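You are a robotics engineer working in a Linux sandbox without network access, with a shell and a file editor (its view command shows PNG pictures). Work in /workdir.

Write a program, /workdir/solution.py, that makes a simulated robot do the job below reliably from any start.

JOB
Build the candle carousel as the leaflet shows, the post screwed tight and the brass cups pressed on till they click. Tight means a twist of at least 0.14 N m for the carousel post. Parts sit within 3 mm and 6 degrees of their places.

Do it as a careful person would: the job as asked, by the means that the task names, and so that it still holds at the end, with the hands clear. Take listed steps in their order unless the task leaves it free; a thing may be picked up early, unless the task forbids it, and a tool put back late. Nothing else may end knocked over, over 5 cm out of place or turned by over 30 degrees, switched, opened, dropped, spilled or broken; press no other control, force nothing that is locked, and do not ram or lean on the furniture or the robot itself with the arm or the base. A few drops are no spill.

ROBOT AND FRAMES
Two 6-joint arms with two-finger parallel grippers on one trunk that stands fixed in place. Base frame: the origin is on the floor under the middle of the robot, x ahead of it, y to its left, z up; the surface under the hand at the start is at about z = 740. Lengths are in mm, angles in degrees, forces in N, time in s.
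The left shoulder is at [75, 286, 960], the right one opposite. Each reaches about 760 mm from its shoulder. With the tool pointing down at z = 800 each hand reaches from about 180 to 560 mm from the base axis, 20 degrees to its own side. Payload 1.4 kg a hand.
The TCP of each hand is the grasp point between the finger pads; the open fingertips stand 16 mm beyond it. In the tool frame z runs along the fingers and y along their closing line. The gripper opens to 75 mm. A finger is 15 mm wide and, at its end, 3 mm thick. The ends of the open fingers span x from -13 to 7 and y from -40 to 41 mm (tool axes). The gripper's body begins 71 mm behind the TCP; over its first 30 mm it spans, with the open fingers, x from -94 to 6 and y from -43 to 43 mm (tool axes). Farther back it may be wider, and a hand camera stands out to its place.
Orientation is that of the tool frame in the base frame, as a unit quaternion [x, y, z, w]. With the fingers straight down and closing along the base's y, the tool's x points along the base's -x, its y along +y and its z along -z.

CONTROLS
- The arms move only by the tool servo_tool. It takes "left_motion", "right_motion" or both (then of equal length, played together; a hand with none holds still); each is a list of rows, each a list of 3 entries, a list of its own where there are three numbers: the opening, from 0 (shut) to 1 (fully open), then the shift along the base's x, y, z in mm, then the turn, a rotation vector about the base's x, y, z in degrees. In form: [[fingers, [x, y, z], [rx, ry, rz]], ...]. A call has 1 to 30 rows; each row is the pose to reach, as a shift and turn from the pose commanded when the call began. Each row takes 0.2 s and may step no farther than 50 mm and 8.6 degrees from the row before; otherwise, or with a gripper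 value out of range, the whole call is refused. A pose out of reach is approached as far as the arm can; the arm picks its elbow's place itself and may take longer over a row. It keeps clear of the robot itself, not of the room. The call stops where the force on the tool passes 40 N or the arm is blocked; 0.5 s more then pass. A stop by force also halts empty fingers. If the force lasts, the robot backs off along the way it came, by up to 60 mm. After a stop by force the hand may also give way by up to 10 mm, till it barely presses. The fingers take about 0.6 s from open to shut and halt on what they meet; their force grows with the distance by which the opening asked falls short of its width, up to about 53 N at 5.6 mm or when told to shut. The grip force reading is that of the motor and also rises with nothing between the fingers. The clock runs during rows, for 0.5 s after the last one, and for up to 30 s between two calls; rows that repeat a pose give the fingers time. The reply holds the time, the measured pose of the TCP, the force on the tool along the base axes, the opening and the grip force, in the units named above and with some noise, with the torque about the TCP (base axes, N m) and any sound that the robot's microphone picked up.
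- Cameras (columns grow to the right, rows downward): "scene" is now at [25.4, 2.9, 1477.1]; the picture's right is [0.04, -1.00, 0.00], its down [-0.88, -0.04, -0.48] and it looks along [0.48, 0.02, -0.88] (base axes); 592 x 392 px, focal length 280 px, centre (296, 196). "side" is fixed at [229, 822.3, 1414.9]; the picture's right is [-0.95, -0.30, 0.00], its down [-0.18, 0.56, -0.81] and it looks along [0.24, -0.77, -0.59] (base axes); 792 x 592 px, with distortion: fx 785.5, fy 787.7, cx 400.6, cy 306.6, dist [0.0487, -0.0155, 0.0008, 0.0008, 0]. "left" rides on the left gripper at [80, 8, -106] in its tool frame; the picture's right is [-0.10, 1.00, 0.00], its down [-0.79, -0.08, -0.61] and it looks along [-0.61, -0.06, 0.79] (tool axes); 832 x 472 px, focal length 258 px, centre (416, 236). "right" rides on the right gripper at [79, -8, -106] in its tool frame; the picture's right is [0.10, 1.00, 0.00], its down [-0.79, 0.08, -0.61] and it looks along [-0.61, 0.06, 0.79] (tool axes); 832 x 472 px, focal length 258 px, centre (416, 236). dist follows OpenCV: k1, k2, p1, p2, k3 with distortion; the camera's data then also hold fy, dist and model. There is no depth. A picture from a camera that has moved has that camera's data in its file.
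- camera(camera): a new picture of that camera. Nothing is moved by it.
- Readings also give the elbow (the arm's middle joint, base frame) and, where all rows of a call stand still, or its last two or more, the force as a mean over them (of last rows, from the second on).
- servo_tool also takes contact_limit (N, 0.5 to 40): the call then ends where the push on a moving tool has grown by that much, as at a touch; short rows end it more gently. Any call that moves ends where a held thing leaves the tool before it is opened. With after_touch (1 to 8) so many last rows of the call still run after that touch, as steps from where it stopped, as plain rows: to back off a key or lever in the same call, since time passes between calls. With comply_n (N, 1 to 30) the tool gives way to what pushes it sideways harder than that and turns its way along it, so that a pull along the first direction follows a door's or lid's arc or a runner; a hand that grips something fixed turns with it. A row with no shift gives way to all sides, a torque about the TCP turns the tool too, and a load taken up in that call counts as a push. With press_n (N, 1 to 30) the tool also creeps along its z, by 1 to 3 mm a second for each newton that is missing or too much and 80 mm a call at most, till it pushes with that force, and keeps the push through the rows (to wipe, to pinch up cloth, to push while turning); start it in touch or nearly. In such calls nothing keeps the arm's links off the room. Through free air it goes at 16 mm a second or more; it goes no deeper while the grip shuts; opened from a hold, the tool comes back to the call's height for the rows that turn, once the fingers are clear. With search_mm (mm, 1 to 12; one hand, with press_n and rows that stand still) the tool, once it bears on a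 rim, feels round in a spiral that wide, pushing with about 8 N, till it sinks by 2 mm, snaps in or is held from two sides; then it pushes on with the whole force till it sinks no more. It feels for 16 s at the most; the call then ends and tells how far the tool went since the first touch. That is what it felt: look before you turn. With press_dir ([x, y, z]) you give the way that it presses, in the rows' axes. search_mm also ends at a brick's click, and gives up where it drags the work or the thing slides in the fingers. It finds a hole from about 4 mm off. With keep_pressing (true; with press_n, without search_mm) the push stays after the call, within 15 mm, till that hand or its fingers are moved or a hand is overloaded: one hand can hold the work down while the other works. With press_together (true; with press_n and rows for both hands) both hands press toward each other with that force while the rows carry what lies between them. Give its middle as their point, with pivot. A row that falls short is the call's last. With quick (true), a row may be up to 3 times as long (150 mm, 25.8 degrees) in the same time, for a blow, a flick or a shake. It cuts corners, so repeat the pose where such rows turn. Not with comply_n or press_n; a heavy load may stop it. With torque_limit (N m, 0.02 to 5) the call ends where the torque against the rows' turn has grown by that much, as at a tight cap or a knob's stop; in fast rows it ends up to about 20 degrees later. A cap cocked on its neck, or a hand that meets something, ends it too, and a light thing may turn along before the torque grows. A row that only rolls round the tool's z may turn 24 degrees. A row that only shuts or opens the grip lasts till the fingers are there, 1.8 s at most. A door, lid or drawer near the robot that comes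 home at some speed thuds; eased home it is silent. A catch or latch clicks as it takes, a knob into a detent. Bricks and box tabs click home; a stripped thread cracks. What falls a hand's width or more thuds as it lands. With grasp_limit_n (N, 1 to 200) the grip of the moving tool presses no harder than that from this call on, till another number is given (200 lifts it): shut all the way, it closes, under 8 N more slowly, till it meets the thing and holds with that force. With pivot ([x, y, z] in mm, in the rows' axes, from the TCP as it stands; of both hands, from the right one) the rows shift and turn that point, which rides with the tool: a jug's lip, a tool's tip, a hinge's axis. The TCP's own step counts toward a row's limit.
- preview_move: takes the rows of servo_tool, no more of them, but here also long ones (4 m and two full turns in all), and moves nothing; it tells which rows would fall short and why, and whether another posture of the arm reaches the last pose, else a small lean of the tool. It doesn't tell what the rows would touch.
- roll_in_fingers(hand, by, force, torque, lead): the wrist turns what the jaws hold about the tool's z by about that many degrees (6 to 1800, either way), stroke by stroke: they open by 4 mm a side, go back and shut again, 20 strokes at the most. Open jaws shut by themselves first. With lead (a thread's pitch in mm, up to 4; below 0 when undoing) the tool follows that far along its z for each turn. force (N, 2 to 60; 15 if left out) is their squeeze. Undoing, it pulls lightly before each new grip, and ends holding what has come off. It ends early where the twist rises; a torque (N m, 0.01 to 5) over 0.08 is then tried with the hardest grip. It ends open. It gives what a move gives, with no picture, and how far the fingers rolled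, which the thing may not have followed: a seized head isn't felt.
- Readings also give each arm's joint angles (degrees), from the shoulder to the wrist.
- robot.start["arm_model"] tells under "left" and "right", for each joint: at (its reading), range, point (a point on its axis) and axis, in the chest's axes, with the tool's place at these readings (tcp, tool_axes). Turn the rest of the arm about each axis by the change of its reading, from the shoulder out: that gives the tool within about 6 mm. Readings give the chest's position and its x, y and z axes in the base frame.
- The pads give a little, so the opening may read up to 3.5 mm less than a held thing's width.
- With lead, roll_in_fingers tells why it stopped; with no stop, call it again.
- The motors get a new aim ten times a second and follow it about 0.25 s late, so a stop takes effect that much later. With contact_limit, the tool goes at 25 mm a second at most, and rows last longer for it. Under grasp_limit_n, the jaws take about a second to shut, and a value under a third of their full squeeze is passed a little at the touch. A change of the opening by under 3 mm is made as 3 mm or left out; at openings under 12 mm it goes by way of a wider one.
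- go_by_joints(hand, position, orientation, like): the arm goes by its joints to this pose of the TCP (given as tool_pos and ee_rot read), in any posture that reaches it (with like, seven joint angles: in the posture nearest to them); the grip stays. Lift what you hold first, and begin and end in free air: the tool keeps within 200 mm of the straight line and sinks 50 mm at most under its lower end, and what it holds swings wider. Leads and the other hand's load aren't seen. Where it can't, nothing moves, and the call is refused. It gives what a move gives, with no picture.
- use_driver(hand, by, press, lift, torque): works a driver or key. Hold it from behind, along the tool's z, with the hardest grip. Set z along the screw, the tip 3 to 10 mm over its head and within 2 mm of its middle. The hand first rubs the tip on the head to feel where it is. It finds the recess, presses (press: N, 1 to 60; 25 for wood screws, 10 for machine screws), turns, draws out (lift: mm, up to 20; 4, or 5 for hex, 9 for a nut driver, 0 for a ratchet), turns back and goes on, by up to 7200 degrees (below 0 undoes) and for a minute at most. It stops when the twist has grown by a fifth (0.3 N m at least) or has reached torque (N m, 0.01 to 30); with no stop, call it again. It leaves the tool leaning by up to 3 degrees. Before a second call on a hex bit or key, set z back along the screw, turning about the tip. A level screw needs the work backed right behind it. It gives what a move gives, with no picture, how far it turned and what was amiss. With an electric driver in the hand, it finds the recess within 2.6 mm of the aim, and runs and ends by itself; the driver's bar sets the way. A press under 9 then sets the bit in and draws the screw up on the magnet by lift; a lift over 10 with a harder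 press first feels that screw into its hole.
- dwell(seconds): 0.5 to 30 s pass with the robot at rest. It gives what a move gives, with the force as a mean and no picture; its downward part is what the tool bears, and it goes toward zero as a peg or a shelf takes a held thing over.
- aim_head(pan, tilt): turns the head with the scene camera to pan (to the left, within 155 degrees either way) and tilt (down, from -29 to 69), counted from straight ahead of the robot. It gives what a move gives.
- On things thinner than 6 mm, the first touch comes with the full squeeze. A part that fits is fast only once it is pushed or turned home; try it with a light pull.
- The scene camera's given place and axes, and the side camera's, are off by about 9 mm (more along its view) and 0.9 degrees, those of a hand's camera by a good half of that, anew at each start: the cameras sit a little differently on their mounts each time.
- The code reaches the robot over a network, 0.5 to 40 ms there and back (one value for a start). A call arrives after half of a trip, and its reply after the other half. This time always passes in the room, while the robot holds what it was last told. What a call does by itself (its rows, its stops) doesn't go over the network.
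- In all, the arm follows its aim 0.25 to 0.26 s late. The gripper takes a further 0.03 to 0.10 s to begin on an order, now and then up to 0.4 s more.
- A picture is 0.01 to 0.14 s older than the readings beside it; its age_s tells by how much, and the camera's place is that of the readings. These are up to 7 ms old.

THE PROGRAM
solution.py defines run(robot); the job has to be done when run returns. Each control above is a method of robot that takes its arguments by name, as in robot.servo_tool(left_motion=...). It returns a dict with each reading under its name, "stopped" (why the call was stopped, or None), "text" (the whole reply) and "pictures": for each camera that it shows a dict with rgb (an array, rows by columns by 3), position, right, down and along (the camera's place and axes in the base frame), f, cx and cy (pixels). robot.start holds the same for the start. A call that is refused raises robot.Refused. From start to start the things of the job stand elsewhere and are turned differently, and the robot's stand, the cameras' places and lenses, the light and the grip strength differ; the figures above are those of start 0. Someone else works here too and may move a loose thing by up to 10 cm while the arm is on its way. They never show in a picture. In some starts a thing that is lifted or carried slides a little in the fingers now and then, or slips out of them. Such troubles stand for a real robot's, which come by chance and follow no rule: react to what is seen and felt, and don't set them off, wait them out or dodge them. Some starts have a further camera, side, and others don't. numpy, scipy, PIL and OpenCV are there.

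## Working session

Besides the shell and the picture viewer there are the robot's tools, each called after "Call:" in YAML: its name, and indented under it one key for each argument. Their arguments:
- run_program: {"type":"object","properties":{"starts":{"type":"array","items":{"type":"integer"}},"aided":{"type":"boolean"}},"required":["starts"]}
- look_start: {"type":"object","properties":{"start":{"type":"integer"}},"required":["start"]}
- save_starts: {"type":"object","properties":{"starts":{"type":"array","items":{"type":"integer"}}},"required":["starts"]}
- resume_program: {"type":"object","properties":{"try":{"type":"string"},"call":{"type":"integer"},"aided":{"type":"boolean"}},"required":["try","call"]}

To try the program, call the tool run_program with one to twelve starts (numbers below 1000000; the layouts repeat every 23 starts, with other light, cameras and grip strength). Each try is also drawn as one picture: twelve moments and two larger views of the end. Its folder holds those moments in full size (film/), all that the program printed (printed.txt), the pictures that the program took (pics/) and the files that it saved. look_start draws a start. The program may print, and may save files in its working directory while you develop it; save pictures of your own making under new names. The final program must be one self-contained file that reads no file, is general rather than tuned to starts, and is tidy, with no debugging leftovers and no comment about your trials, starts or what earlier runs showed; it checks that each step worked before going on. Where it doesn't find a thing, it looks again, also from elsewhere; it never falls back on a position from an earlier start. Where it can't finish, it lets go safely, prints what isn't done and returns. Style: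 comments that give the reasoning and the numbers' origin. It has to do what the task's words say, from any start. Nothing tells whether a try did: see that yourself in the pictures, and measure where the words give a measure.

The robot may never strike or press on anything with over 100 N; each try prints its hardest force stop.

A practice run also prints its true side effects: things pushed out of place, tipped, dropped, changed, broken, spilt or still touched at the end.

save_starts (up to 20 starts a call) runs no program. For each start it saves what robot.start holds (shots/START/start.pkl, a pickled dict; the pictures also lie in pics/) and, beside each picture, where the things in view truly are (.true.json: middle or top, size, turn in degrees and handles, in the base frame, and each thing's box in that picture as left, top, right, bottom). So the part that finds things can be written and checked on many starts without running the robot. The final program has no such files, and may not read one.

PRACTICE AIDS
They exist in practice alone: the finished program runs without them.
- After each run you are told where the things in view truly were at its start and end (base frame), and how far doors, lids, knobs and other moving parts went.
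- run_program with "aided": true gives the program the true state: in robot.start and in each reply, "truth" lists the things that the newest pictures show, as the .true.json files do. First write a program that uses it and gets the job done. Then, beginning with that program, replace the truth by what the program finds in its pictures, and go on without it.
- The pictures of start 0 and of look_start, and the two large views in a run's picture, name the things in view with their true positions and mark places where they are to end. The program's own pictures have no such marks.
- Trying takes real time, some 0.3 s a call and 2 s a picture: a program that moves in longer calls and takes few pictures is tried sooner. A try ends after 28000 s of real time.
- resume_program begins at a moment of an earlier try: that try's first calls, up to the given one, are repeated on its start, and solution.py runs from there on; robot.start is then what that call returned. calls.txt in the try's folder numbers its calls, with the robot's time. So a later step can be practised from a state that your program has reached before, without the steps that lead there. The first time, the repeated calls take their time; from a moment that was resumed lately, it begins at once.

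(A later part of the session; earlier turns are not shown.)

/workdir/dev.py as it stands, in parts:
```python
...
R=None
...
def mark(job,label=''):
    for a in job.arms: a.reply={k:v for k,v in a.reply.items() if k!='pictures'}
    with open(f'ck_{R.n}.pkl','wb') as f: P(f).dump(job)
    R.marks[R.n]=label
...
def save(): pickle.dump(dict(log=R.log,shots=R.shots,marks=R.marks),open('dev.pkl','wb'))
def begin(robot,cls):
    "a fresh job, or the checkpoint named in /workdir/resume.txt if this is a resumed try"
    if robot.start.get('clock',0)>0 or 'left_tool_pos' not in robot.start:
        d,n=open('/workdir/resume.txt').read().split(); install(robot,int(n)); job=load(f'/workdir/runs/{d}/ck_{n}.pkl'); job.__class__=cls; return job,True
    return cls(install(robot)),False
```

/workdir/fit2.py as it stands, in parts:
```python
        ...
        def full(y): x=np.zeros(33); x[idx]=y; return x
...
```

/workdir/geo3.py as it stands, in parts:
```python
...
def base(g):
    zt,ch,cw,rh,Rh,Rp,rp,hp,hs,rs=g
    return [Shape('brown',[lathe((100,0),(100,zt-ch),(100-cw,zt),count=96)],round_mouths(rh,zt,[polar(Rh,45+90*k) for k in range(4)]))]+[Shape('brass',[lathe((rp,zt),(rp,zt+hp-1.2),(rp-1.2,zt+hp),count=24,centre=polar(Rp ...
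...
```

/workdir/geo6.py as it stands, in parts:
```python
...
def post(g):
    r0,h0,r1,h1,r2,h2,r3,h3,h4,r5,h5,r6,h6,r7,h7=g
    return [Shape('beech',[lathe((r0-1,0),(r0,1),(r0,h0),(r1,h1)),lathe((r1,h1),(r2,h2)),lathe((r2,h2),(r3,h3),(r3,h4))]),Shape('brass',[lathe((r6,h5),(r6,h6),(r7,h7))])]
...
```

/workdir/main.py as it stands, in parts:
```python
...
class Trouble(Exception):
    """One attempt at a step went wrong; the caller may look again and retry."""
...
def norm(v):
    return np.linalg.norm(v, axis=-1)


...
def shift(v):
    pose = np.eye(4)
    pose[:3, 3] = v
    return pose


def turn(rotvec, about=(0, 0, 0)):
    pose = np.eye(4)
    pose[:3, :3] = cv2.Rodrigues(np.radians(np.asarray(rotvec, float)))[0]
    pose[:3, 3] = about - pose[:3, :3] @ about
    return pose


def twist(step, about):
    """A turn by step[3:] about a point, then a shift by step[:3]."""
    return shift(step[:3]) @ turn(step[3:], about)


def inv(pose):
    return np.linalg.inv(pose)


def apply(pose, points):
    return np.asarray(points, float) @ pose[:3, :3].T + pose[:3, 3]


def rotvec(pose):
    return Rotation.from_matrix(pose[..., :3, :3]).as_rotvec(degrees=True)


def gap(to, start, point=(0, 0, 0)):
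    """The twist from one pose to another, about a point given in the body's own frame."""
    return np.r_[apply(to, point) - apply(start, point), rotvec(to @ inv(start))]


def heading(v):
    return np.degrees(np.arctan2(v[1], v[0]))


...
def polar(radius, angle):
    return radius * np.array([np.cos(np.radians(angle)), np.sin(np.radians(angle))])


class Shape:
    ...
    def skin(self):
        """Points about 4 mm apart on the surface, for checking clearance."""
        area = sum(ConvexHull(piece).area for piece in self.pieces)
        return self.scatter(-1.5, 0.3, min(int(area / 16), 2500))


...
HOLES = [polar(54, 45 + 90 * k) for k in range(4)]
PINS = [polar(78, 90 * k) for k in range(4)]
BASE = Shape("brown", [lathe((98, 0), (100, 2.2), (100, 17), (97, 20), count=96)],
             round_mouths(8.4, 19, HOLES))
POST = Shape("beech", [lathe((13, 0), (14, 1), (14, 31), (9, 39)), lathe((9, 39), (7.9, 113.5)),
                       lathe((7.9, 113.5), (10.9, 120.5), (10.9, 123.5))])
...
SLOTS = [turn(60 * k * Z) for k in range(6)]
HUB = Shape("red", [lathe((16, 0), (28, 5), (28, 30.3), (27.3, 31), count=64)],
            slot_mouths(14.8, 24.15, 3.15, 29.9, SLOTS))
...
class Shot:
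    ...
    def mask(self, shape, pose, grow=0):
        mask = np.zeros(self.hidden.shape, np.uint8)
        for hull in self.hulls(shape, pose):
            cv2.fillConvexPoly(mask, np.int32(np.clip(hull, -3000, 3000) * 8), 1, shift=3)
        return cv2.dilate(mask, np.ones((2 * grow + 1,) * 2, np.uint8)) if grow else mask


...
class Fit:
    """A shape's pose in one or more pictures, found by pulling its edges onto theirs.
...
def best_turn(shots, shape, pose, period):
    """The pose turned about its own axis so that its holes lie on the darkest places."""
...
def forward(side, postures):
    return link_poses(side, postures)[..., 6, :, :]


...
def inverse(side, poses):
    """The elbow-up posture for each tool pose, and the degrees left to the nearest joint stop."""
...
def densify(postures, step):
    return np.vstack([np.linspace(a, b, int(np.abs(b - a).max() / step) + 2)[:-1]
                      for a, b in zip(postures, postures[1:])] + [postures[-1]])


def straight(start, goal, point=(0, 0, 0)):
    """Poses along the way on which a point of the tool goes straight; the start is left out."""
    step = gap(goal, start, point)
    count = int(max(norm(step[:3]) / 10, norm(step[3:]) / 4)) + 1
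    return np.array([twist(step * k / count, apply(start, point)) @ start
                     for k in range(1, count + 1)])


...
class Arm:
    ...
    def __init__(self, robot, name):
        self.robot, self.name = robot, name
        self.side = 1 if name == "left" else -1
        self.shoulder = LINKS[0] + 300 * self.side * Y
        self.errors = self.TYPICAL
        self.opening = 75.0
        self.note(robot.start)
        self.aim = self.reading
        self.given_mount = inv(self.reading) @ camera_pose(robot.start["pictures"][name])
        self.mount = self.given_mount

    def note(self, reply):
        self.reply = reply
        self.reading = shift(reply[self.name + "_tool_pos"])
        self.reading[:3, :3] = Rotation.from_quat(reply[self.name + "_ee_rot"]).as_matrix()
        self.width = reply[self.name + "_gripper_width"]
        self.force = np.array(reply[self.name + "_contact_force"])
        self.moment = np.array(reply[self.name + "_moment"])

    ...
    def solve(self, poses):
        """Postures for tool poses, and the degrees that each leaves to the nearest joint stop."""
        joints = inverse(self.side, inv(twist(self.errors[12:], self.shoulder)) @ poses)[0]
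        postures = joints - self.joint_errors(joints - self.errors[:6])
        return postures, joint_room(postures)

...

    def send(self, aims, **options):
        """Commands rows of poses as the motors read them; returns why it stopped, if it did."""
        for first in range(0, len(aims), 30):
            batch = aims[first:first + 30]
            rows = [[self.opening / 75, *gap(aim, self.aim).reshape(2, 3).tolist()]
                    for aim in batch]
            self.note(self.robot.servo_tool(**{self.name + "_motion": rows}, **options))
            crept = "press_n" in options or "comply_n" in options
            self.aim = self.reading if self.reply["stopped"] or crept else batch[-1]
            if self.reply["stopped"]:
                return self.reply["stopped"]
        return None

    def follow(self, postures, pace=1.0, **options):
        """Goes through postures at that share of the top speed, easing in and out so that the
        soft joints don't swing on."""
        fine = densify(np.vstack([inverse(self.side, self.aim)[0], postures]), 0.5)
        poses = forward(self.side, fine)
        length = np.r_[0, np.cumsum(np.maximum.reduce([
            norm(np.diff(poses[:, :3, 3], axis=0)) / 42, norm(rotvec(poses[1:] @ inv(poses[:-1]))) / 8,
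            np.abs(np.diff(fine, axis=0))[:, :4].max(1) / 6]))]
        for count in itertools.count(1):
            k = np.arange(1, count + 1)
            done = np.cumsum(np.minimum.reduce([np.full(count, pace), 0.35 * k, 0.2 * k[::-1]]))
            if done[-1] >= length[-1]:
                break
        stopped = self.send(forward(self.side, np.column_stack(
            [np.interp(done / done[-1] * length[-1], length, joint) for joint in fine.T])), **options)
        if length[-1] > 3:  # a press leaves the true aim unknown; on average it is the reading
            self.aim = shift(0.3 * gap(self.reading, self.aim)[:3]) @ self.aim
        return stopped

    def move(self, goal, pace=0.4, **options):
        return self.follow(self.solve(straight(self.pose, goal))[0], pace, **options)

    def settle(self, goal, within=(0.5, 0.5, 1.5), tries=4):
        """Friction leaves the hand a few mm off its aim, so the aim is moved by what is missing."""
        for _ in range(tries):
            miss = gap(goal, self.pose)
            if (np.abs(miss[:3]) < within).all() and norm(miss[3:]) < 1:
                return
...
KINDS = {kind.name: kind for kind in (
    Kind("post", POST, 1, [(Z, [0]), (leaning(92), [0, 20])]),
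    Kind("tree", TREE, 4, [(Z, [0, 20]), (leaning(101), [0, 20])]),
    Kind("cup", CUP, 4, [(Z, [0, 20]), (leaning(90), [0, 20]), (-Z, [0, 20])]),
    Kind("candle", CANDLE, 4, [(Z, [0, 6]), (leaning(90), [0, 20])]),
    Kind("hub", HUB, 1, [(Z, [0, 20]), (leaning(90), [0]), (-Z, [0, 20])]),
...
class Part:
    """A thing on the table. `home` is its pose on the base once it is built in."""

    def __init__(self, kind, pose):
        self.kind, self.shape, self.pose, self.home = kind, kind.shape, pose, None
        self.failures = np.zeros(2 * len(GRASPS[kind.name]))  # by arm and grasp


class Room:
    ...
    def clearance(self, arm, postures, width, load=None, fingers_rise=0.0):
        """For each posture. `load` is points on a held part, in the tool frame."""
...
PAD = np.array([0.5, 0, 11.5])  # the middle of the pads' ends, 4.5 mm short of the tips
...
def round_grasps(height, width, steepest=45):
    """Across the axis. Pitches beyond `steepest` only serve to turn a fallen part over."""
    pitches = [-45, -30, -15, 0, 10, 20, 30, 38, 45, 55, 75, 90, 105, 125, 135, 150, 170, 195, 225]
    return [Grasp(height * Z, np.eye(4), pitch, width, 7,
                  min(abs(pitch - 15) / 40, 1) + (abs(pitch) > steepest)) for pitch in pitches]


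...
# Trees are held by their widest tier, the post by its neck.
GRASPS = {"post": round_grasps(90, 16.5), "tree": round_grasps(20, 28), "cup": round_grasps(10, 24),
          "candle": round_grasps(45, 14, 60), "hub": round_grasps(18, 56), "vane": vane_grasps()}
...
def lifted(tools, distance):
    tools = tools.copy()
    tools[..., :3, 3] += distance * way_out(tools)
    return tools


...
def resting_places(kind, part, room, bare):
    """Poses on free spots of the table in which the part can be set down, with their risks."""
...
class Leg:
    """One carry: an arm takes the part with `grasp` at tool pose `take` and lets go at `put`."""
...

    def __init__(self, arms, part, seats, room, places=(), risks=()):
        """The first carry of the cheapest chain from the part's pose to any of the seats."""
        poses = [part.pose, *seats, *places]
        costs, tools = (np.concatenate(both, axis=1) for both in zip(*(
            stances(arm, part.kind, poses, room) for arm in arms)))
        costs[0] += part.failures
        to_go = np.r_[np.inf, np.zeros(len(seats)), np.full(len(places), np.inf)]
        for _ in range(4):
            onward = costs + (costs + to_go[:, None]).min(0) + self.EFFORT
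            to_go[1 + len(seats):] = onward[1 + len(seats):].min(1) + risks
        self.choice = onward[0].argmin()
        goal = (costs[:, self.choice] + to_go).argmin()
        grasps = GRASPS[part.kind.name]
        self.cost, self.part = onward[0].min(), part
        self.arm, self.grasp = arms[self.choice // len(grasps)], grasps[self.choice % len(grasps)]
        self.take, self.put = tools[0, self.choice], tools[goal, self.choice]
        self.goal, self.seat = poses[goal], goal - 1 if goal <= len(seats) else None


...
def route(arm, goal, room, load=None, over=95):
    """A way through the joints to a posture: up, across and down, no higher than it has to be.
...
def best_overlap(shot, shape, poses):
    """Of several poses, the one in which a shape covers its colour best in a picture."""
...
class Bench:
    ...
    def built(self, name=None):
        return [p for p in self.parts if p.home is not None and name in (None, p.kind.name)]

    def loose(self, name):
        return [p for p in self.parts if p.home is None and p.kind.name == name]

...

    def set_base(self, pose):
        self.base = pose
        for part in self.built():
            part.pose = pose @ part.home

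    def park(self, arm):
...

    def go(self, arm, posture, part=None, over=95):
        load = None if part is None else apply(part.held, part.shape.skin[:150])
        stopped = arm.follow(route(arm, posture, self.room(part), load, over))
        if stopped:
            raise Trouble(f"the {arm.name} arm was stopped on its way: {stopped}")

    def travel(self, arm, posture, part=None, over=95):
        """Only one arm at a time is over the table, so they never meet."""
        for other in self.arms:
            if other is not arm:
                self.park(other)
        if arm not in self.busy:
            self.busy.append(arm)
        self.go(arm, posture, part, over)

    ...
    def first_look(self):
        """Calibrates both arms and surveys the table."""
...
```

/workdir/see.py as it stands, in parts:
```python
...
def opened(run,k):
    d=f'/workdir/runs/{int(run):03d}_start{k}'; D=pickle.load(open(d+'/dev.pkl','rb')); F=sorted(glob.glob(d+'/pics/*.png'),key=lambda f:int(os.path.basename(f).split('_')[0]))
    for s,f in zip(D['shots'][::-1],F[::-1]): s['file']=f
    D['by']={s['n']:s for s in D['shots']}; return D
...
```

View /workdir/v/a.png

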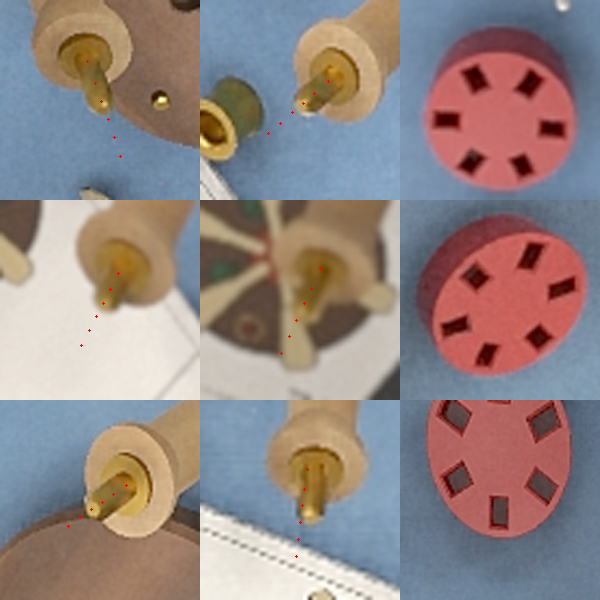

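```bash
cd /workdir && python - <<'EOF'
import re
def sub(f,a,b):
    s=open(f).read(); assert s.count(a)==1,(f,a,s.count(a)); open(f,'w').write(s.replace(a,b))
d='src/d_arm.py'
sub(d,'''        self.opening = 75.0
''','''        self.opening = 75.0
        self.load, self.load_width = None, 0.0  # the part in the fingers
''')
s=open(d).read(); i=s.index('    def send(self')
s=s[:i]+'''    def send(self, aims, **options):
        """Commands rows of poses as the motors read them; returns why it stopped, if it did."""
        for first in range(0, len(aims), 30):
            batch = aims[first:first + 30]
            rows = [[self.opening / 75, *gap(aim, self.aim).reshape(2, 3).tolist()]
                    for aim in batch]
            self.note(self.robot.servo_tool(**{self.name + "_motion": rows}, **options))
            self.aim = self.reading if self.reply["stopped"] else batch[-1]
            if self.load and self.width < self.load_width - 7:
                lost, self.load = self.load, None
                raise Trouble(f"a {lost.kind.name} slipped out of the {self.name} hand")
            if self.reply["stopped"]:
                return self.reply["stopped"]
        return None

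    def follow(self, postures, pace=1.0, **options):
        """Goes through postures at that share of the top speed, easing in and out so that the
        soft joints don't swing on."""
        fine = densify(np.vstack([inverse(self.side, self.aim)[0], postures]), 0.5)
        poses = forward(self.side, fine)
        length = np.r_[0, np.cumsum(np.maximum.reduce([
            norm(np.diff(poses[:, :3, 3], axis=0)) / 42,
            norm(rotvec(poses[1:] @ inv(poses[:-1]))) / 8,
            np.abs(np.diff(fine, axis=0))[:, :4].max(1) / 6]))]
        for count in itertools.count(1):
            k = np.arange(1, count + 1)
            done = np.cumsum(np.minimum.reduce([np.full(count, pace), 0.35 * k, 0.2 * k[::-1]]))
            if done[-1] >= length[-1]:
                break
        stopped = self.send(forward(self.side, np.column_stack([
            np.interp(done / done[-1] * length[-1], length, joint) for joint in fine.T])), **options)
        if length[-1] > 3:  # a stop leaves the true aim unknown; on average it is the reading
            self.aim = shift(0.3 * gap(self.reading, self.aim)[:3]) @ self.aim
        return stopped

    def move(self, goal, pace=0.4, **options):
        """Straight to a pose, which friction lets the hand miss by some mm."""
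        return self.follow(self.solve(straight(self.pose, goal))[0], pace, **options)

    def nudge(self, goal, pace=0.2, **options):
        """Straight to a near pose, keeping the aim as far ahead of the hand as it is now."""
        lead = inverse(self.side, self.aim)[0] - self.posture
        return self.follow(self.solve(straight(self.pose, goal))[0] + lead, pace, **options)

    def lean(self, offset, rows=2, **options):
        """Shifts the aim alone. Against something fixed the arm is a spring of 0.7 N/mm."""
        step = self.reading[:3, :3] @ self.pose[:3, :3].T @ offset
        return self.send([shift(step * (k + 1) / rows) @ self.aim for k in range(rows)], **options)

    def settle(self, goal, within=(0.5, 0.5, 1.5), tries=4):
        """Moves the aim by what is missing till the hand is there."""
        for _ in range(tries):
            miss = gap(goal, self.pose)
            wrong = np.r_[np.abs(miss[:3]) > within, [norm(miss[3:]) > 1] * 3]
            if not wrong.any():
                return
            miss[2] *= wrong[2]
            if self.send([twist(np.clip(0.8 * miss, -4, 4), self.aim[:3, 3]) @ self.aim]):
                return

    def grip(self, opening, force=200):
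        self.opening = opening
        if opening:
            self.load = None
        self.send([self.aim] * 2, grasp_limit_n=force)

    def heard(self):
        return " ".join(line for line in self.reply["text"].split("\\n") if line.startswith("heard"))
'''
open(d,'w').write(s)
sub('src/g_world.py','''    """A thing on the table. `home` is its pose on the base once it is built in."""

    def __init__(self, kind, pose):
        self.kind, self.shape, self.pose, self.home = kind, kind.shape, pose, None
''','''    """A thing on the table. Once it is built in, it has a `seat`, and `home` is its pose on
    what bears it. `held` is its pose in the tool frame while it is carried."""

    def __init__(self, kind, pose):
        self.kind, self.shape, self.pose = kind, kind.shape, pose
        self.seat = self.home = self.held = None
''')
b='src/i_bench.py'
sub(b,'''    def set_base(self, pose):
        self.base = pose
        for part in self.built():
            part.pose = pose @ part.home
''','''    def on(self, bearer):
        return bearer.pose if bearer else self.base

    def set_base(self, pose):
        self.base = pose
        for part in sorted(self.built(), key=lambda part: list(KINDS).index(part.kind.name)):
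            part.pose = self.on(part.seat.bearer) @ part.home
''')
sub(b,'''    def go(self, arm, posture, part=None, over=95):
        load = None if part is None else apply(part.held, part.shape.skin[:150])
        stopped = arm.follow(route(arm, posture, self.room(part), load, over))
''','''    def go(self, arm, posture, over=95):
        load = arm.load and apply(arm.load.held, arm.load.shape.skin[:150])
        stopped = arm.follow(route(arm, posture, self.room(arm.load), load, over))
''')
sub(b,"def travel(self, arm, posture, part=None, over=95):","def travel(self, arm, posture, over=95):")
sub(b,"self.go(arm, posture, part, over)","self.go(arm, posture, over)")
sub('src/h_plan.py','round_grasps(90, 16.5)','round_grasps(90, 19.5)')
sub('src/h_plan.py','''places=(), risks=()):
        """The first carry of the cheapest chain from the part's pose to any of the seats."""
        poses = [part.pose, *seats, *places]''','''places=(), risks=()):
        """The first carry of the cheapest chain from the part's pose to any of the seats."""
        poses = [part.pose, *(seat.pose for seat in seats), *places]''')
sub('src/h_plan.py',"self.goal, self.seat = poses[goal], goal - 1 if goal <= len(seats) else None","self.goal, self.seat = poses[goal], seats[goal - 1] if 0 < goal <= len(seats) else None")
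EOF
cat > src/j_handle.py <<'EOF'


# ---------------------------------------------------------------------------------------------
# Taking and putting
# ---------------------------------------------------------------------------------------------

def hover(arm, tool, wanted):
    """The posture that far out from a tool pose, or as far out as the arm reaches."""
    postures, slack = arm.solve(np.array([lifted(tool, d) for d in np.arange(0, wanted + 1, 5.0)]))
    return postures[max(np.argmin(np.r_[slack, 0] > 1) - 1, 0)]


def spun_like(kind, pose, other):
    """A round part's pose, turned about its own axis to match another."""
    return pose @ turn(heading((inv(pose) @ other)[:, 0]) * Z) if kind.round else pose


class Seat:
    """A place for a part: `home` is its pose on the part that bears it, or else on the base."""

    def __init__(self, bench, bearer, number, home):
        self.bench, self.bearer, self.number, self.home = bench, bearer, number, home

    @property
    def pose(self):
        return self.bench.on(self.bearer) @ self.home


# For each kind: what bears it, its homes there, and how far it sinks from the first touch.
# The post's home is where its thread takes.
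FITS = {"post": (None, [shift(25.5 * Z)], 8.5),
        "tree": (None, [shift([*hole, 15]) for hole in HOLES], 5),
        "cup": (None, [shift([*pin, 20]) for pin in PINS], 6),
        "candle": ("cup", [shift(9 * Z)], 15.4),
        "hub": ("post", [shift(126 * Z)], 12),
        "vane": ("hub", [slot @ shift([19.5, 0, 31]) for slot in SLOTS], 13)}


class Hands(Bench):
    def sight(self, shot, part, wide):
        """Updates a loose part's pose from a close picture."""
        prior, upright = part.pose, part.kind.round and abs(part.pose[2, 2]) > 0.98
        start, lean = prior, 0.3 if upright else 4
        if wide:
            about = apply(prior, part.shape.middle)
            start = best_overlap(shot, part.shape, np.array([
                twist([x, y, 0, 0, 0, yaw], about) @ prior for x in range(-15, 16, 3)
                for y in range(-15, 16, 3) for yaw in ([0] if upright else range(-16, 17, 4))]))
        fit = Fit([shot], part.shape, start, [6, 6, 1.5, lean, lean, 6] if wide
                  else [2, 2, 1.5, lean, lean, 3], (8, 5, 3, 2, 2) if wide else (5, 3, 2, 2))
        if fit.share < 0.45:
            raise Trouble(f"a {part.kind.name} is not where it was")
        part.pose = fit.pose

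    def take(self, leg):
        arm, part, grasp = leg.arm, leg.part, leg.grasp
        tool = inv(part.pose) @ leg.take
        arm.opening = grasp.opening
        self.travel(arm, hover(arm, leg.take, 75))
        self.sight(arm.look(), part, True)
        arm.follow([hover(arm, part.pose @ tool, 60)])
        arm.move(lifted(part.pose @ tool, 14), contact_limit=20)
        self.sight(arm.look(), part, False)
        arm.nudge(part.pose @ tool, contact_limit=20)
        arm.settle(part.pose @ tool, (0.7, 0.7, 1.5))
        # The pads centre the part and square it; only what lies along them stays as it was.
        offset = gap(inv(arm.pose) @ part.pose, inv(tool), apply(tool, PAD))
        part.held = twist(offset * [1, 0, 1, 0, 1, 0], PAD) @ inv(tool)
        arm.grip(0, 25)
        if abs(arm.width - grasp.width) > 4:
            raise Trouble(f"the fingers closed to {arm.width:.1f} mm on a {part.kind.name}")
        arm.load, arm.load_width = part, arm.width
        arm.move(shift(30 * Z) @ arm.pose)

    def feel_held(self, shot, part):
        """Updates how the part lies in the fingers, in which it may have slid."""
        prior = shot.tool @ part.held
        fit = Fit([shot], part.shape, prior, [1, 0.5, 1, 0.7, 3, 0.7], (5, 3, 2, 2), axes=shot.tool)
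        if fit.share < 0.7:
            slid = best_overlap(shot, part.shape, np.array([
                shot.tool @ twist([x, 0, z, 0, pitch, 0], PAD) @ part.held for x in range(-6, 7, 2)
                for z in range(-4, 11, 2) for pitch in range(-24, 25, 4)]))
            fit = max(fit, Fit([shot], part.shape, prior, [4, 0.5, 4, 1, 12, 1], start=slid,
                               axes=shot.tool), key=lambda fit: fit.share)
        part.held = inv(shot.tool) @ fit.pose

    def cover(self, shot, but=None):
        """Where parts hide what lies behind them in a picture."""
        parts = [(p.shape, shot.tool @ p.held if p is shot.arm.load else p.pose)
                 for p in self.parts if p is not but and (p.seat or p is shot.arm.load)]
        return [sum((shot.mask(shape, pose, 1) for shape, pose in parts), np.zeros_like(shot.hidden))]

    def find_seat(self, shot, bearer, wide):
        """Updates the base and the part that bears a seat."""
        fit = Fit([shot], BASE, self.base, [5, 5, 3, 0.5, 0.5, 3] if wide else [2, 2, 2, 0.3, 0.3, 1],
                  (10, 6, 4, 3, 2) if wide else (4, 3, 2), covered=self.cover(shot))
        if fit.share < 0.4:
            raise Trouble("the base is not where it was")
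        self.set_base(fit.pose)
        if bearer:
            start, spin = bearer.pose, 0.1
            if bearer.kind.name == "hub":
                start, spin = best_turn([shot], HUB, bearer.pose, 60), 20
            load = shot.arm.load
            fit = Fit([shot], bearer.shape, bearer.pose, [0.7, 0.7, 0.5, 0.5, 0.5, spin], (4, 3, 2),
                      start=start, covered=[load and shot.mask(load.shape, shot.tool @ load.held, 1)])
            bearer.home = inv(self.on(bearer.seat.bearer)) @ fit.pose
            self.set_base(self.base)

    def target(self, leg, height):
        """The tool pose in which the held part is that far above its goal."""
        part = leg.part
        goal = leg.seat.pose if leg.seat else leg.goal
        return shift(height * Z) @ spun_like(part.kind, goal, leg.put @ part.held) @ inv(part.held)

    def observe(self, leg, wide=False):
        """A new picture of part and seat; returns how far the part is from its home."""
        shot = leg.arm.look()
        self.feel_held(shot, leg.part)
        self.find_seat(shot, leg.seat.bearer, wide)
        return gap(leg.arm.pose, self.target(leg, 0), leg.part.held[:3, 3])

    def let_go(self, leg):
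        arm = leg.arm
        arm.grip(min(leg.grasp.width + 10, 75))
        arm.move(lifted(arm.pose, 40), 0.3)

    def set_down(self, leg):
        arm, part = leg.arm, leg.part
        self.travel(arm, hover(arm, self.target(leg, 0), 35))
        self.feel_held(arm.look(), part)
        arm.move(self.target(leg, 10))
        arm.settle(self.target(leg, 10), (2, 2, 3))
        arm.nudge(self.target(leg, -4))
        part.pose = arm.pose @ part.held
        arm.lean(4 * Z)
        self.let_go(leg)

    def insert(self, leg):
        """Lowers the held part into its seat and leaves it pushed down by PUSH."""
        arm, depth = leg.arm, FITS[leg.part.kind.name][2]
        self.travel(arm, hover(arm, self.target(leg, 0), depth + 35))
        self.observe(leg, True)
        for _ in range(3):
            arm.move(self.target(leg, depth + 10), 0.3)
            arm.settle(self.target(leg, depth + 10), (0.7, 0.7, 3))
            for _ in range(3):
                miss = self.observe(leg)
                if norm(miss[:2]) < 0.5 and miss[2] < depth + 4.5:
                    break
                goal = self.target(leg, min(miss[2], depth + 3))
                arm.nudge(goal)
                arm.settle(goal, (0.3, 0.3, 2))
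            arm.nudge(self.target(leg, depth - PUSH), 0.1)
            for _ in range(2):
                height = gap(arm.pose, self.target(leg, 0))[2]
                if height < depth - 2.5:
                    break
                self.wiggle(arm)
            arm.nudge(self.target(leg, -PUSH), 0.1)
            if self.observe(leg)[2] < 2.5:
                return
        raise Trouble(f"a {leg.part.kind.name} does not go into its seat")

    def wiggle(self, arm):
        """Circles the aim, so that a part that bears on a rim finds its way in."""
        arm.send([shift([*polar(min(k / 5, 3.5, 27 - k), 45 * k), 0]) @ arm.aim for k in range(28)])


PUSH = 5.0
EOF
cat > src/k_job.py <<'EOF'


# ---------------------------------------------------------------------------------------------
# The job
# ---------------------------------------------------------------------------------------------

class Builder(Hands):
    def free_seats(self, name):
        bearer, homes, _ = FITS[name]
        taken = [(part.seat.bearer, part.seat.number) for part in self.built(name)]
        return [Seat(self, b, k, home) for b in (self.built(bearer) if bearer else [None])
                for k, home in enumerate(homes) if (b, k) not in taken]

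    def plan(self, name):
        """The cheapest next carry; parts are only set down on the way if that is much easier."""
        seats, parts = self.free_seats(name), self.loose(name)
        if not parts:
            raise Trouble(f"no loose {name} is in sight")
        rooms = [self.room(part) for part in parts]
        leg = min((Leg(self.arms, part, seats, room) for part, room in zip(parts, rooms)),
                  key=lambda leg: leg.cost)
        for part, room in zip(parts, rooms):
            if leg.cost > (5 if part is parts[0] else 9):
                leg = min(leg, Leg(self.arms, part, seats, room,
                                   *resting_places(part.kind, part, room, self.bare)),
                          key=lambda leg: leg.cost)
        if not np.isfinite(leg.cost):
            raise Trouble(f"no hand can bring a {name} to its seat")
        return leg

    def click(self, leg):
        """Presses a cup on, harder and harder till it snaps."""
        arm, leaning_by = leg.arm, 0
        arm.grip(0)
        for step in (20, 8, 8, 8, 6, 6):
            stopped = arm.lean(-step * Z, 3)
            leaning_by += step
            snapped = "snap" in arm.heard() or "click" in arm.heard()
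            if snapped or stopped:
                break
        if not stopped:
            arm.lean(leaning_by * Z, 4)
        if not snapped:
            raise Trouble("a cup did not click")

    def screw(self, post):
        """Turns the post home, stroke by stroke."""
        angles = np.arange(180, -181, -4.0)
        spins = np.array([turn(a * Z) for a in angles])
        room, options = self.room(post), []
        for arm, grasp in itertools.product(self.arms, GRASPS["post"][2:8]):
            postures, slack = arm.solve(shift(post.pose[:3, 3]) @ spins @ grasp.pose)
            good = (slack > 5) & (room.clearance(arm, postures, 45) > 10)
            runs, count = ndimage.label(good)
            for k in range(count):
                options.append(((runs == k + 1).sum() - 10 * grasp.cost, arm, grasp, runs == k + 1))
        _, arm, grasp, good = max(options, key=lambda option: option[0])

        def arc(offset=0.0):
            return arm.solve(shift(post.pose[:3, 3] + offset * Z) @ spins[good] @ grasp.pose)[0]

        def look():
            shot = arm.look()
            self.find_seat(shot, None, True)
            fit = Fit([shot], POST, post.pose, [0.5, 0.5, 3, 0.5, 0.5, 1], (5, 3, 2))
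            post.home = shift((inv(self.base) @ fit.pose)[2, 3] * Z)
            self.set_base(self.base)
            return post.home[2, 3] - 20

        arm.opening = 45
        self.travel(arm, hover(arm, arm.tool(arc()[0]), 60))
        look()
        arm.move(arm.tool(arc()[0]))
        for _ in range(24):
            left = look()
            arm.settle(arm.tool(arc()[0]), (0.7, 0.7, 3))
            arm.grip(0, 40)
            arm.follow(arc(-12)[:1])
            stopped = arm.follow(arc(-13), 1.0 if left > 1.3 else 0.6, torque_limit=0.25)
            twist_, at = arm.moment[2], np.abs(arc() - arm.posture).sum(1).argmin()
            arm.follow(arc(2)[max(at - stopped.__class__.__eq__(1, 1) * 0, 0):at + 1] if False else arc(2)[at:at + 1])
            arm.grip(45)
            arm.follow(arc()[:at + 1][::-1])
            print(round(left, 1), at, stopped, twist_)
            if stopped and left < 1.5:
                break
        post.home = shift(20 * Z)
        self.set_base(self.base)
        arm.move(lifted(arm.pose, 55))

    def carry(self, leg):
        arm, part = leg.arm, leg.part
        self.take(leg)
        if not leg.seat:
            return self.set_down(leg)
        self.insert(leg)
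        if part.kind.name == "cup":
            self.click(leg)
        part.seat, part.home = leg.seat, leg.seat.home
        if part.kind.name == "hub":
            part.home = inv(leg.seat.bearer.pose) @ spun_like(part.kind, leg.seat.pose,
                                                              arm.pose @ part.held)
        self.set_base(self.base)
        arm.lean((PUSH + 2) * Z)
        self.let_go(leg)
        self.check(arm.look(), part)
        if part.kind.name == "post":
            self.screw(part)

    def check(self, shot, part):
        self.find_seat(shot, part.seat.bearer, False)
        fit = Fit([shot], part.shape, part.pose, [0.5, 0.5, 4, 2, 2, 2], (6, 4, 3, 2))
        return fit
EOF
python - <<'EOF'
s=open('/workdir/src/k_job.py').read()
s=s.replace("arm.follow(arc(2)[max(at - stopped.__class__.__eq__(1, 1) * 0, 0):at + 1] if False else arc(2)[at:at + 1])","arm.follow(arc(2)[at:at + 1])")
open('/workdir/src/k_job.py','w').write(s)
EOF
cat > solution.py <<'EOF'
import sys; sys.path.insert(0,'/workdir')
from main import *
import dev,traceback,time
class J(Builder):
  def observe(s,leg,wide=False):
    m=super().observe(leg,wide); s.tr.append('%.1f,%.1f,%.1f'%tuple(m[:3])); return m
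  def wiggle(s,arm): s.tr.append('W'); super().wiggle(arm)
  def check(s,shot,part):
    f=super().check(shot,part); s.tr.append('chk %s %.2f'%(gap(f.pose,part.pose)[2:5],f.share))
def run(robot):
  job,resumed=dev.begin(robot,J)
  try:
    if not resumed: job.first_look(); dev.mark(job)
    for name,kind in KINDS.items():
      while len(job.built(name))<kind.count:
        t=time.time(); leg=job.plan(name); job.tr=[]; n=dev.R.n; t=time.time()-t
        try: job.carry(leg)
        finally: print(n,name,leg.arm.name[0],leg.choice%len(GRASPS[name]),'%.0fs'%t,*job.tr)
        dev.mark(job)
  except Exception: print(traceback.format_exc()[-500:])
  finally: dev.save()
EOF
python build.py && python -c "import main" && python - <<'EOF'
import sys; sys.path.insert(0,'/workdir')
import see
D=see.opened(14,3)
print([l for l in D['log'] if l[1]=='servo_tool'][-1][3]['text'])
EOF
```

```text
clock: 290.8
left_tool_pos: [230.1, 428.9, 979.8]
left_ee_rot: [-0.216, 0.975, 0.009, 0.042]
left_contact_force: [-1.3, 0.3, 0.9]
left_moment: [-0.01, 0.02, 0.02]
left_gripper_width: 75.0
left_gripper_force: 0.1
left_joint angles: [-35.7, -7.9, 0.0, 111.3, 71.7, 89.0, -10.7]
left_elbow: [46.8, 291.1, 1222.0]
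right_tool_pos: [383.8, -46.0, 858.5]
right_ee_rot: [0.369, 0.913, -0.079, 0.156]
right_contact_force: [-0.9, -2.3, 1.0]
right_moment: [0.03, 0.01, 0.31]
right_gripper_width: 18.2
right_gripper_force: 29.8
right_joint angles: [40.4, 35.4, 0.0, 84.9, 59.5, 110.2, 84.4]
right_elbow: [192.1, -188.1, 1175.0]
right joints allow a turn about the tool's z of: [30.0, -210.0]
chest position: [0.0, -0.1, 960.0]
chest axes: [[1.0, 0.0, 0.0], [0.0, 1.0, 0.0], [0.0, 0.0, 1.0]]
head pan, tilt: [-2.3, 63.5]
```

Call:
run_program:
  starts: [0,3]

```text
start 0: the program ran to its end; ended at 83 s after 50 calls; force stops 0; side effects: none; picture: runs/017_start0/film.png
truly, at the start (base frame, mm): carousel base middle [450.0, -5.0, 757.0], turned -90.0 degrees; red taper candle middle [557.0, -210.0, 785.0], turned -109.0 degrees; wax fir tree middle [638.0, -260.0, 768.0], turned -90.0 degrees; red taper candle middle [543.0, -253.0, 785.0], turned -109.0 degrees; wax fir tree middle [297.0, -108.0, 768.0], turned -113.0 degrees; red taper candle middle [528.0, -295.0, 785.0], turned -109.0 degrees; wax fir tree middle [343.0, -280.0, 768.0], turned -18.0 degrees; red taper candle middle [513.0, -338.0, 785.0], turned -109.0 degrees; wax fir tree middle [286.0, -190.0, 768.0], turned 25.0 degrees; rotor hub middle [422.0, 332.0, 755.0], turned -119.0 degrees; rotor vane middle [468.0, 157.0, 746.0], turned -61.0 degrees; rotor vane middle [612.0, 233.0, 750.0], turned 79.0 degrees; rotor vane middle [264.0, 71.0, 750.0], turned 62.0 degrees; rotor vane middle [290.0, 250.0, 750.0], turned 170.0 degrees; rotor vane middle [623.0, 94.0, 750.0], turned -125.0 degrees; rotor vane middle [577.0, 379.0, 750.0], turned 65.0 degrees
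truly, at the end (base frame, mm): carousel base middle [450.0, -5.0, 757.0], turned -90.0 degrees; red taper candle middle [557.0, -210.0, 785.0], turned -109.0 degrees; wax fir tree middle [638.0, -260.0, 768.0], turned -90.0 degrees; red taper candle middle [543.0, -253.0, 785.0], turned -109.0 degrees; wax fir tree middle [297.0, -108.0, 768.0], turned -113.0 degrees; red taper candle middle [528.0, -295.0, 785.0], turned -109.0 degrees; wax fir tree middle [343.0, -280.0, 768.0], turned -18.0 degrees; red taper candle middle [513.0, -338.0, 785.0], turned -109.0 degrees; wax fir tree middle [286.0, -190.0, 768.0], turned 25.0 degrees; rotor hub middle [422.0, 332.0, 755.0], turned -119.0 degrees; rotor vane middle [468.0, 157.0, 746.0], turned -61.0 degrees; rotor vane middle [612.0, 233.0, 750.0], turned 79.0 degrees; rotor vane middle [264.0, 71.0, 750.0], turned 62.0 degrees; rotor vane middle [290.0, 250.0, 750.0], turned 170.0 degrees; rotor vane middle [623.0, 94.0, 750.0], turned -125.0 degrees; rotor vane middle [577.0, 379.0, 750.0], turned 65.0 degrees
Traceback (most recent call last):
  File "solution.py", line 13, in run
    if not resumed: job.first_look(); dev.mark(job)
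                                      ~~~~~~~~^^^^^
  File "/workdir/dev.py", line 31, in mark
    with open(f'ck_{R.n}.pkl','wb') as f: P(f).dump(job)
                                          ~~~~~~~~~^^^^^
_pickle.PicklingError: Can't pickle <class '<run_path>.J'>: import of module '<run_path>' failed

start 3: the program ran to its end; ended at 82 s after 50 calls; force stops 0; side effects: none; picture: runs/017_start3/film.png
truly, at the start (base frame, mm): carousel base middle [384.0, -41.0, 757.0], turned -90.0 degrees; red taper candle middle [467.0, -265.0, 785.0], turned -88.0 degrees; wax fir tree middle [224.0, -106.0, 768.0], turned -147.0 degrees; red taper candle middle [469.0, -310.0, 785.0], turned -88.0 degrees; wax fir tree middle [536.0, -315.0, 768.0], turned -125.0 degrees; red taper candle middle [471.0, -355.0, 785.0], turned -88.0 degrees; wax fir tree middle [328.0, -180.0, 768.0], turned 99.0 degrees; red taper candle middle [472.0, -400.0, 785.0], turned -88.0 degrees; wax fir tree middle [368.0, -295.0, 768.0], turned 103.0 degrees; rotor hub middle [298.0, 212.0, 755.0], turned -80.0 degrees; rotor vane middle [424.0, 291.0, 750.0], turned -41.0 degrees; rotor vane middle [203.0, -41.0, 750.0], turned 158.0 degrees; rotor vane middle [546.0, 97.0, 750.0], turned 80.0 degrees; rotor vane middle [384.0, 128.0, 764.0], turned -90.0 degrees; rotor vane middle [440.0, 128.0, 764.0], turned -90.0 degrees; rotor vane middle [562.0, 265.0, 750.0], turned -157.0 degrees
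truly, at the end (base frame, mm): carousel base middle [384.0, -41.0, 757.0], turned -90.0 degrees; red taper candle middle [467.0, -265.0, 785.0], turned -88.0 degrees; wax fir tree middle [224.0, -106.0, 768.0], turned -147.0 degrees; red taper candle middle [469.0, -310.0, 785.0], turned -88.0 degrees; wax fir tree middle [536.0, -315.0, 768.0], turned -125.0 degrees; red taper candle middle [471.0, -355.0, 785.0], turned -88.0 degrees; wax fir tree middle [328.0, -180.0, 768.0], turned 99.0 degrees; red taper candle middle [472.0, -400.0, 785.0], turned -88.0 degrees; wax fir tree middle [368.0, -295.0, 768.0], turned 103.0 degrees; rotor hub middle [298.0, 212.0, 755.0], turned -80.0 degrees; rotor vane middle [424.0, 291.0, 750.0], turned -41.0 degrees; rotor vane middle [203.0, -41.0, 750.0], turned 158.0 degrees; rotor vane middle [546.0, 97.0, 750.0], turned 80.0 degrees; rotor vane middle [384.0, 128.0, 764.0], turned -90.0 degrees; rotor vane middle [440.0, 128.0, 764.0], turned -90.0 degrees; rotor vane middle [562.0, 265.0, 750.0], turned -157.0 degrees
Traceback (most recent call last):
  File "solution.py", line 13, in run
    if not resumed: job.first_look(); dev.mark(job)
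                                      ~~~~~~~~^^^^^
  File "/workdir/dev.py", line 31, in mark
    with open(f'ck_{R.n}.pkl','wb') as f: P(f).dump(job)
                                          ~~~~~~~~~^^^^^
_pickle.PicklingError: Can't pickle <class '<run_path>.J'>: import of module '<run_path>' failed
```

```bash
cd /workdir && cat >> dev.py <<'EOF'
class J(main.Builder):
  def observe(s,leg,wide=False):
    m=super().observe(leg,wide); s.tr.append('%.1f,%.1f,%.1f'%tuple(m[:3])); return m
  def wiggle(s,arm): s.tr.append('W'); super().wiggle(arm)
  def check(s,shot,part):
    f=super().check(shot,part); s.tr.append('chk %s %.2f'%(main.gap(f.pose,part.pose)[2:5],f.share))
EOF
cat > solution.py <<'EOF'
import sys; sys.path.insert(0,'/workdir')
from main import *
import dev,traceback,time
def run(robot):
  job,resumed=dev.begin(robot,dev.J)
  try:
    if not resumed: job.first_look(); dev.mark(job)
    for name,kind in KINDS.items():
      while len(job.built(name))<kind.count:
        t=time.time(); leg=job.plan(name); job.tr=[]; n=dev.R.n; t=time.time()-t
        try: job.carry(leg)
        finally: print(n,name,leg.arm.name[0],leg.choice%len(GRASPS[name]),'%.0fs'%t,*job.tr)
        dev.mark(job)
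  except Exception: print(traceback.format_exc()[-500:])
  finally: dev.save()
EOF
python -c "import dev"
```

```text
(no output)
```

Call:
run_program:
  starts: [0,3]

```text
start 0: the program ran to its end; ended at 521 s after 366 calls; force stops 0; side effects: none; picture: runs/018_start0/film.png
truly, at the start (base frame, mm): carousel base middle [450.0, -5.0, 757.0], turned -90.0 degrees; red taper candle middle [557.0, -210.0, 785.0], turned -109.0 degrees; wax fir tree middle [638.0, -260.0, 768.0], turned -90.0 degrees; red taper candle middle [543.0, -253.0, 785.0], turned -109.0 degrees; wax fir tree middle [297.0, -108.0, 768.0], turned -113.0 degrees; red taper candle middle [528.0, -295.0, 785.0], turned -109.0 degrees; wax fir tree middle [343.0, -280.0, 768.0], turned -18.0 degrees; red taper candle middle [513.0, -338.0, 785.0], turned -109.0 degrees; wax fir tree middle [286.0, -190.0, 768.0], turned 25.0 degrees; rotor hub middle [422.0, 332.0, 755.0], turned -119.0 degrees; rotor vane middle [468.0, 157.0, 746.0], turned -61.0 degrees; rotor vane middle [612.0, 233.0, 750.0], turned 79.0 degrees; rotor vane middle [264.0, 71.0, 750.0], turned 62.0 degrees; rotor vane middle [290.0, 250.0, 750.0], turned 170.0 degrees; rotor vane middle [623.0, 94.0, 750.0], turned -125.0 degrees; rotor vane middle [577.0, 379.0, 750.0], turned 65.0 degrees
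truly, at the end (base frame, mm): carousel base middle [446.0, 1.0, 757.0], turned -92.0 degrees; red taper candle middle [557.0, -210.0, 785.0], turned -109.0 degrees; wax fir tree middle [406.0, -36.0, 783.0], turned -46.0 degrees; red taper candle middle [543.0, -253.0, 785.0], turned -109.0 degrees; wax fir tree middle [485.0, 38.0, 783.0], turned -25.0 degrees; red taper candle middle [528.0, -295.0, 785.0], turned -109.0 degrees; wax fir tree middle [409.0, 40.0, 783.0], turned 83.0 degrees; red taper candle middle [513.0, -338.0, 785.0], turned -109.0 degrees; wax fir tree middle [482.0, -38.0, 783.0], turned -45.0 degrees; rotor hub middle [422.0, 332.0, 755.0], turned -119.0 degrees; rotor vane middle [468.0, 157.0, 746.0], turned -61.0 degrees; rotor vane middle [612.0, 233.0, 750.0], turned 79.0 degrees; rotor vane middle [264.0, 71.0, 750.0], turned 62.0 degrees; rotor vane middle [290.0, 250.0, 750.0], turned 170.0 degrees; rotor vane middle [623.0, 94.0, 750.0], turned -125.0 degrees; rotor vane middle [577.0, 379.0, 750.0], turned 65.0 degrees
5.2 56 None 0.02
4.3 56 None 0.06
3.7 56 None 0.06
3.0 56 None 0.04
2.1 56 None 0.04
1.4 56 None 0.01
0.7 25 stopped in row 23 (left hand): the torque grew by the amount asked; the commanded pose is now the measured one 0.0
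50 post r 5 1s 0.1,3.5,45.3 -0.8,0.1,16.8 2.4,-0.4,13.7 0.4,0.0,9.0 -0.5,-0.4,-0.2 chk [-0.5 -0.2 -0. ] 0.97
170 tree l 4 2s -1.3,1.6,35.2 -0.1,0.7,14.5 -0.1,-0.3,8.8 W 0.7,-0.2,-2.1 chk [-2.4 -0.2  0.2] 0.91
199 tree r 4 1s 1.9,2.5,42.1 0.5,0.2,14.0 0.6,1.7,8.1 2.1,-0.7,7.8 W W 3.8,3.7,5.1 1.2,1.3,15.2 0.5,1.0,7.6 1.0,0.3,8.2 W 0.6,0.6,-1.7 chk [-1.9  1.5 -0.8] 0.87
263 tree r 4 1s 2.8,-1.1,41.3 1.0,0.7,14.3 -1.1,0.6,8.8 -1.3,-0.2,7.2 1.0,0.1,-2.0 chk [-2.2 -0.1 -0.6] 0.97
299 tree r 7 0s -2.5,-3.3,39.1 -0.6,1.3,13.5 0.1,1.3,8.5 2.0,0.9,8.4 0.5,-0.2,3.0 0.9,0.1,13.6 0.5,0.8,6.4 1.1,0.2,6.0 0.4,2.0,2.2 chk [-2.4  0.4 -0.6] 0.78
364 cup r 4 2s
Traceback (most recent call last):
  File "solution.py", line 11, in run
    try: job.carry(leg)
         ~~~~~~~~~^^^^^
  File "/workdir/main.py", line 1622, in carry
    self.take(leg)
    ~~~~~~~~~^^^^^
  File "/workdir/main.py", line 1419, in take
    self.sight(arm.look(), part, True)
    ~~~~~~~~~~^^^^^^^^^^^^^^^^^^^^^^^^
  File "/workdir/main.py", line 1411, in sight
    raise Trouble(f"a {part.kind.name} is not where it was")
main.Trouble: a cup is not where it was

start 3: the program ran to its end; ended at 468 s after 315 calls; force stops 0; side effects: none; picture: runs/018_start3/film.png
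truly, at the start (base frame, mm): carousel base middle [384.0, -41.0, 757.0], turned -90.0 degrees; red taper candle middle [467.0, -265.0, 785.0], turned -88.0 degrees; wax fir tree middle [224.0, -106.0, 768.0], turned -147.0 degrees; red taper candle middle [469.0, -310.0, 785.0], turned -88.0 degrees; wax fir tree middle [536.0, -315.0, 768.0], turned -125.0 degrees; red taper candle middle [471.0, -355.0, 785.0], turned -88.0 degrees; wax fir tree middle [328.0, -180.0, 768.0], turned 99.0 degrees; red taper candle middle [472.0, -400.0, 785.0], turned -88.0 degrees; wax fir tree middle [368.0, -295.0, 768.0], turned 103.0 degrees; rotor hub middle [298.0, 212.0, 755.0], turned -80.0 degrees; rotor vane middle [424.0, 291.0, 750.0], turned -41.0 degrees; rotor vane middle [203.0, -41.0, 750.0], turned 158.0 degrees; rotor vane middle [546.0, 97.0, 750.0], turned 80.0 degrees; rotor vane middle [384.0, 128.0, 764.0], turned -90.0 degrees; rotor vane middle [440.0, 128.0, 764.0], turned -90.0 degrees; rotor vane middle [562.0, 265.0, 750.0], turned -157.0 degrees
truly, at the end (base frame, mm): carousel base middle [385.0, -40.0, 757.0], turned -93.0 degrees; red taper candle middle [467.0, -265.0, 785.0], turned -88.0 degrees; wax fir tree middle [344.0, -76.0, 783.0], turned 126.0 degrees; red taper candle middle [469.0, -310.0, 785.0], turned -88.0 degrees; wax fir tree middle [348.0, 0.0, 783.0], turned -19.0 degrees; red taper candle middle [471.0, -355.0, 785.0], turned -88.0 degrees; wax fir tree middle [424.0, -4.0, 783.0], turned 94.0 degrees; red taper candle middle [472.0, -400.0, 785.0], turned -88.0 degrees; wax fir tree middle [420.0, -81.0, 783.0], turned 61.0 degrees; rotor hub middle [298.0, 212.0, 755.0], turned -80.0 degrees; rotor vane middle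 [424.0, 291.0, 750.0], turned -41.0 degrees; rotor vane middle [203.0, -41.0, 750.0], turned 158.0 degrees; rotor vane middle [546.0, 97.0, 750.0], turned 80.0 degrees; rotor vane middle [384.0, 128.0, 764.0], turned -90.0 degrees; rotor vane middle [440.0, 128.0, 764.0], turned -90.0 degrees; rotor vane middle [562.0, 265.0, 750.0], turned -157.0 degrees
5.1 56 None 0.04
4.4 56 None 0.07
3.5 56 None 0.05
2.7 56 None 0.09
1.9 56 None 0.04
1.3 56 None 0.08
0.5 25 stopped in row 24 (left hand): the torque grew by the amount asked; the commanded pose is now the measured one -0.06
50 post r 6 1s -0.4,-0.2,42.1 -1.0,-0.9,18.1 -0.5,0.6,10.9 -1.6,0.6,10.9 W -1.0,-0.8,-0.7 chk [-0.8 -0.4  0.3] 0.94
173 tree r 4 3s 0.9,1.7,43.9 -0.8,-0.2,14.7 -0.3,0.1,9.4 0.6,0.5,-2.5 chk [-1.7  0.2 -0.6] 0.64
196 tree r 4 2s 0.1,1.6,42.8 -2.4,0.0,13.2 0.6,-0.6,7.1 -0.6,-0.3,5.4 0.5,0.8,-2.6 chk [-2.2  1.2 -0.4] 0.82
235 tree r 4 1s -0.3,1.2,42.4 -0.9,-0.4,13.8 -0.2,1.1,6.2 -0.9,-0.3,5.2 W 0.4,-0.5,-2.2 chk [-2.8 -0.5 -1.3] 0.89
275 tree r 7 0s -1.0,0.1,39.4 -2.1,2.1,13.9 -0.7,-2.5,6.3 -2.1,0.5,6.5 2.3,2.3,2.4 chk [-2.6  0.2 -1.1] 0.71
313 cup r 4 3s
Traceback (most recent call last):
  File "solution.py", line 11, in run
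    try: job.carry(leg)
         ~~~~~~~~~^^^^^
  File "/workdir/main.py", line 1622, in carry
    self.take(leg)
    ~~~~~~~~~^^^^^
  File "/workdir/main.py", line 1419, in take
    self.sight(arm.look(), part, True)
    ~~~~~~~~~~^^^^^^^^^^^^^^^^^^^^^^^^
  File "/workdir/main.py", line 1411, in sight
    raise Trouble(f"a {part.kind.name} is not where it was")
main.Trouble: a cup is not where it was
```

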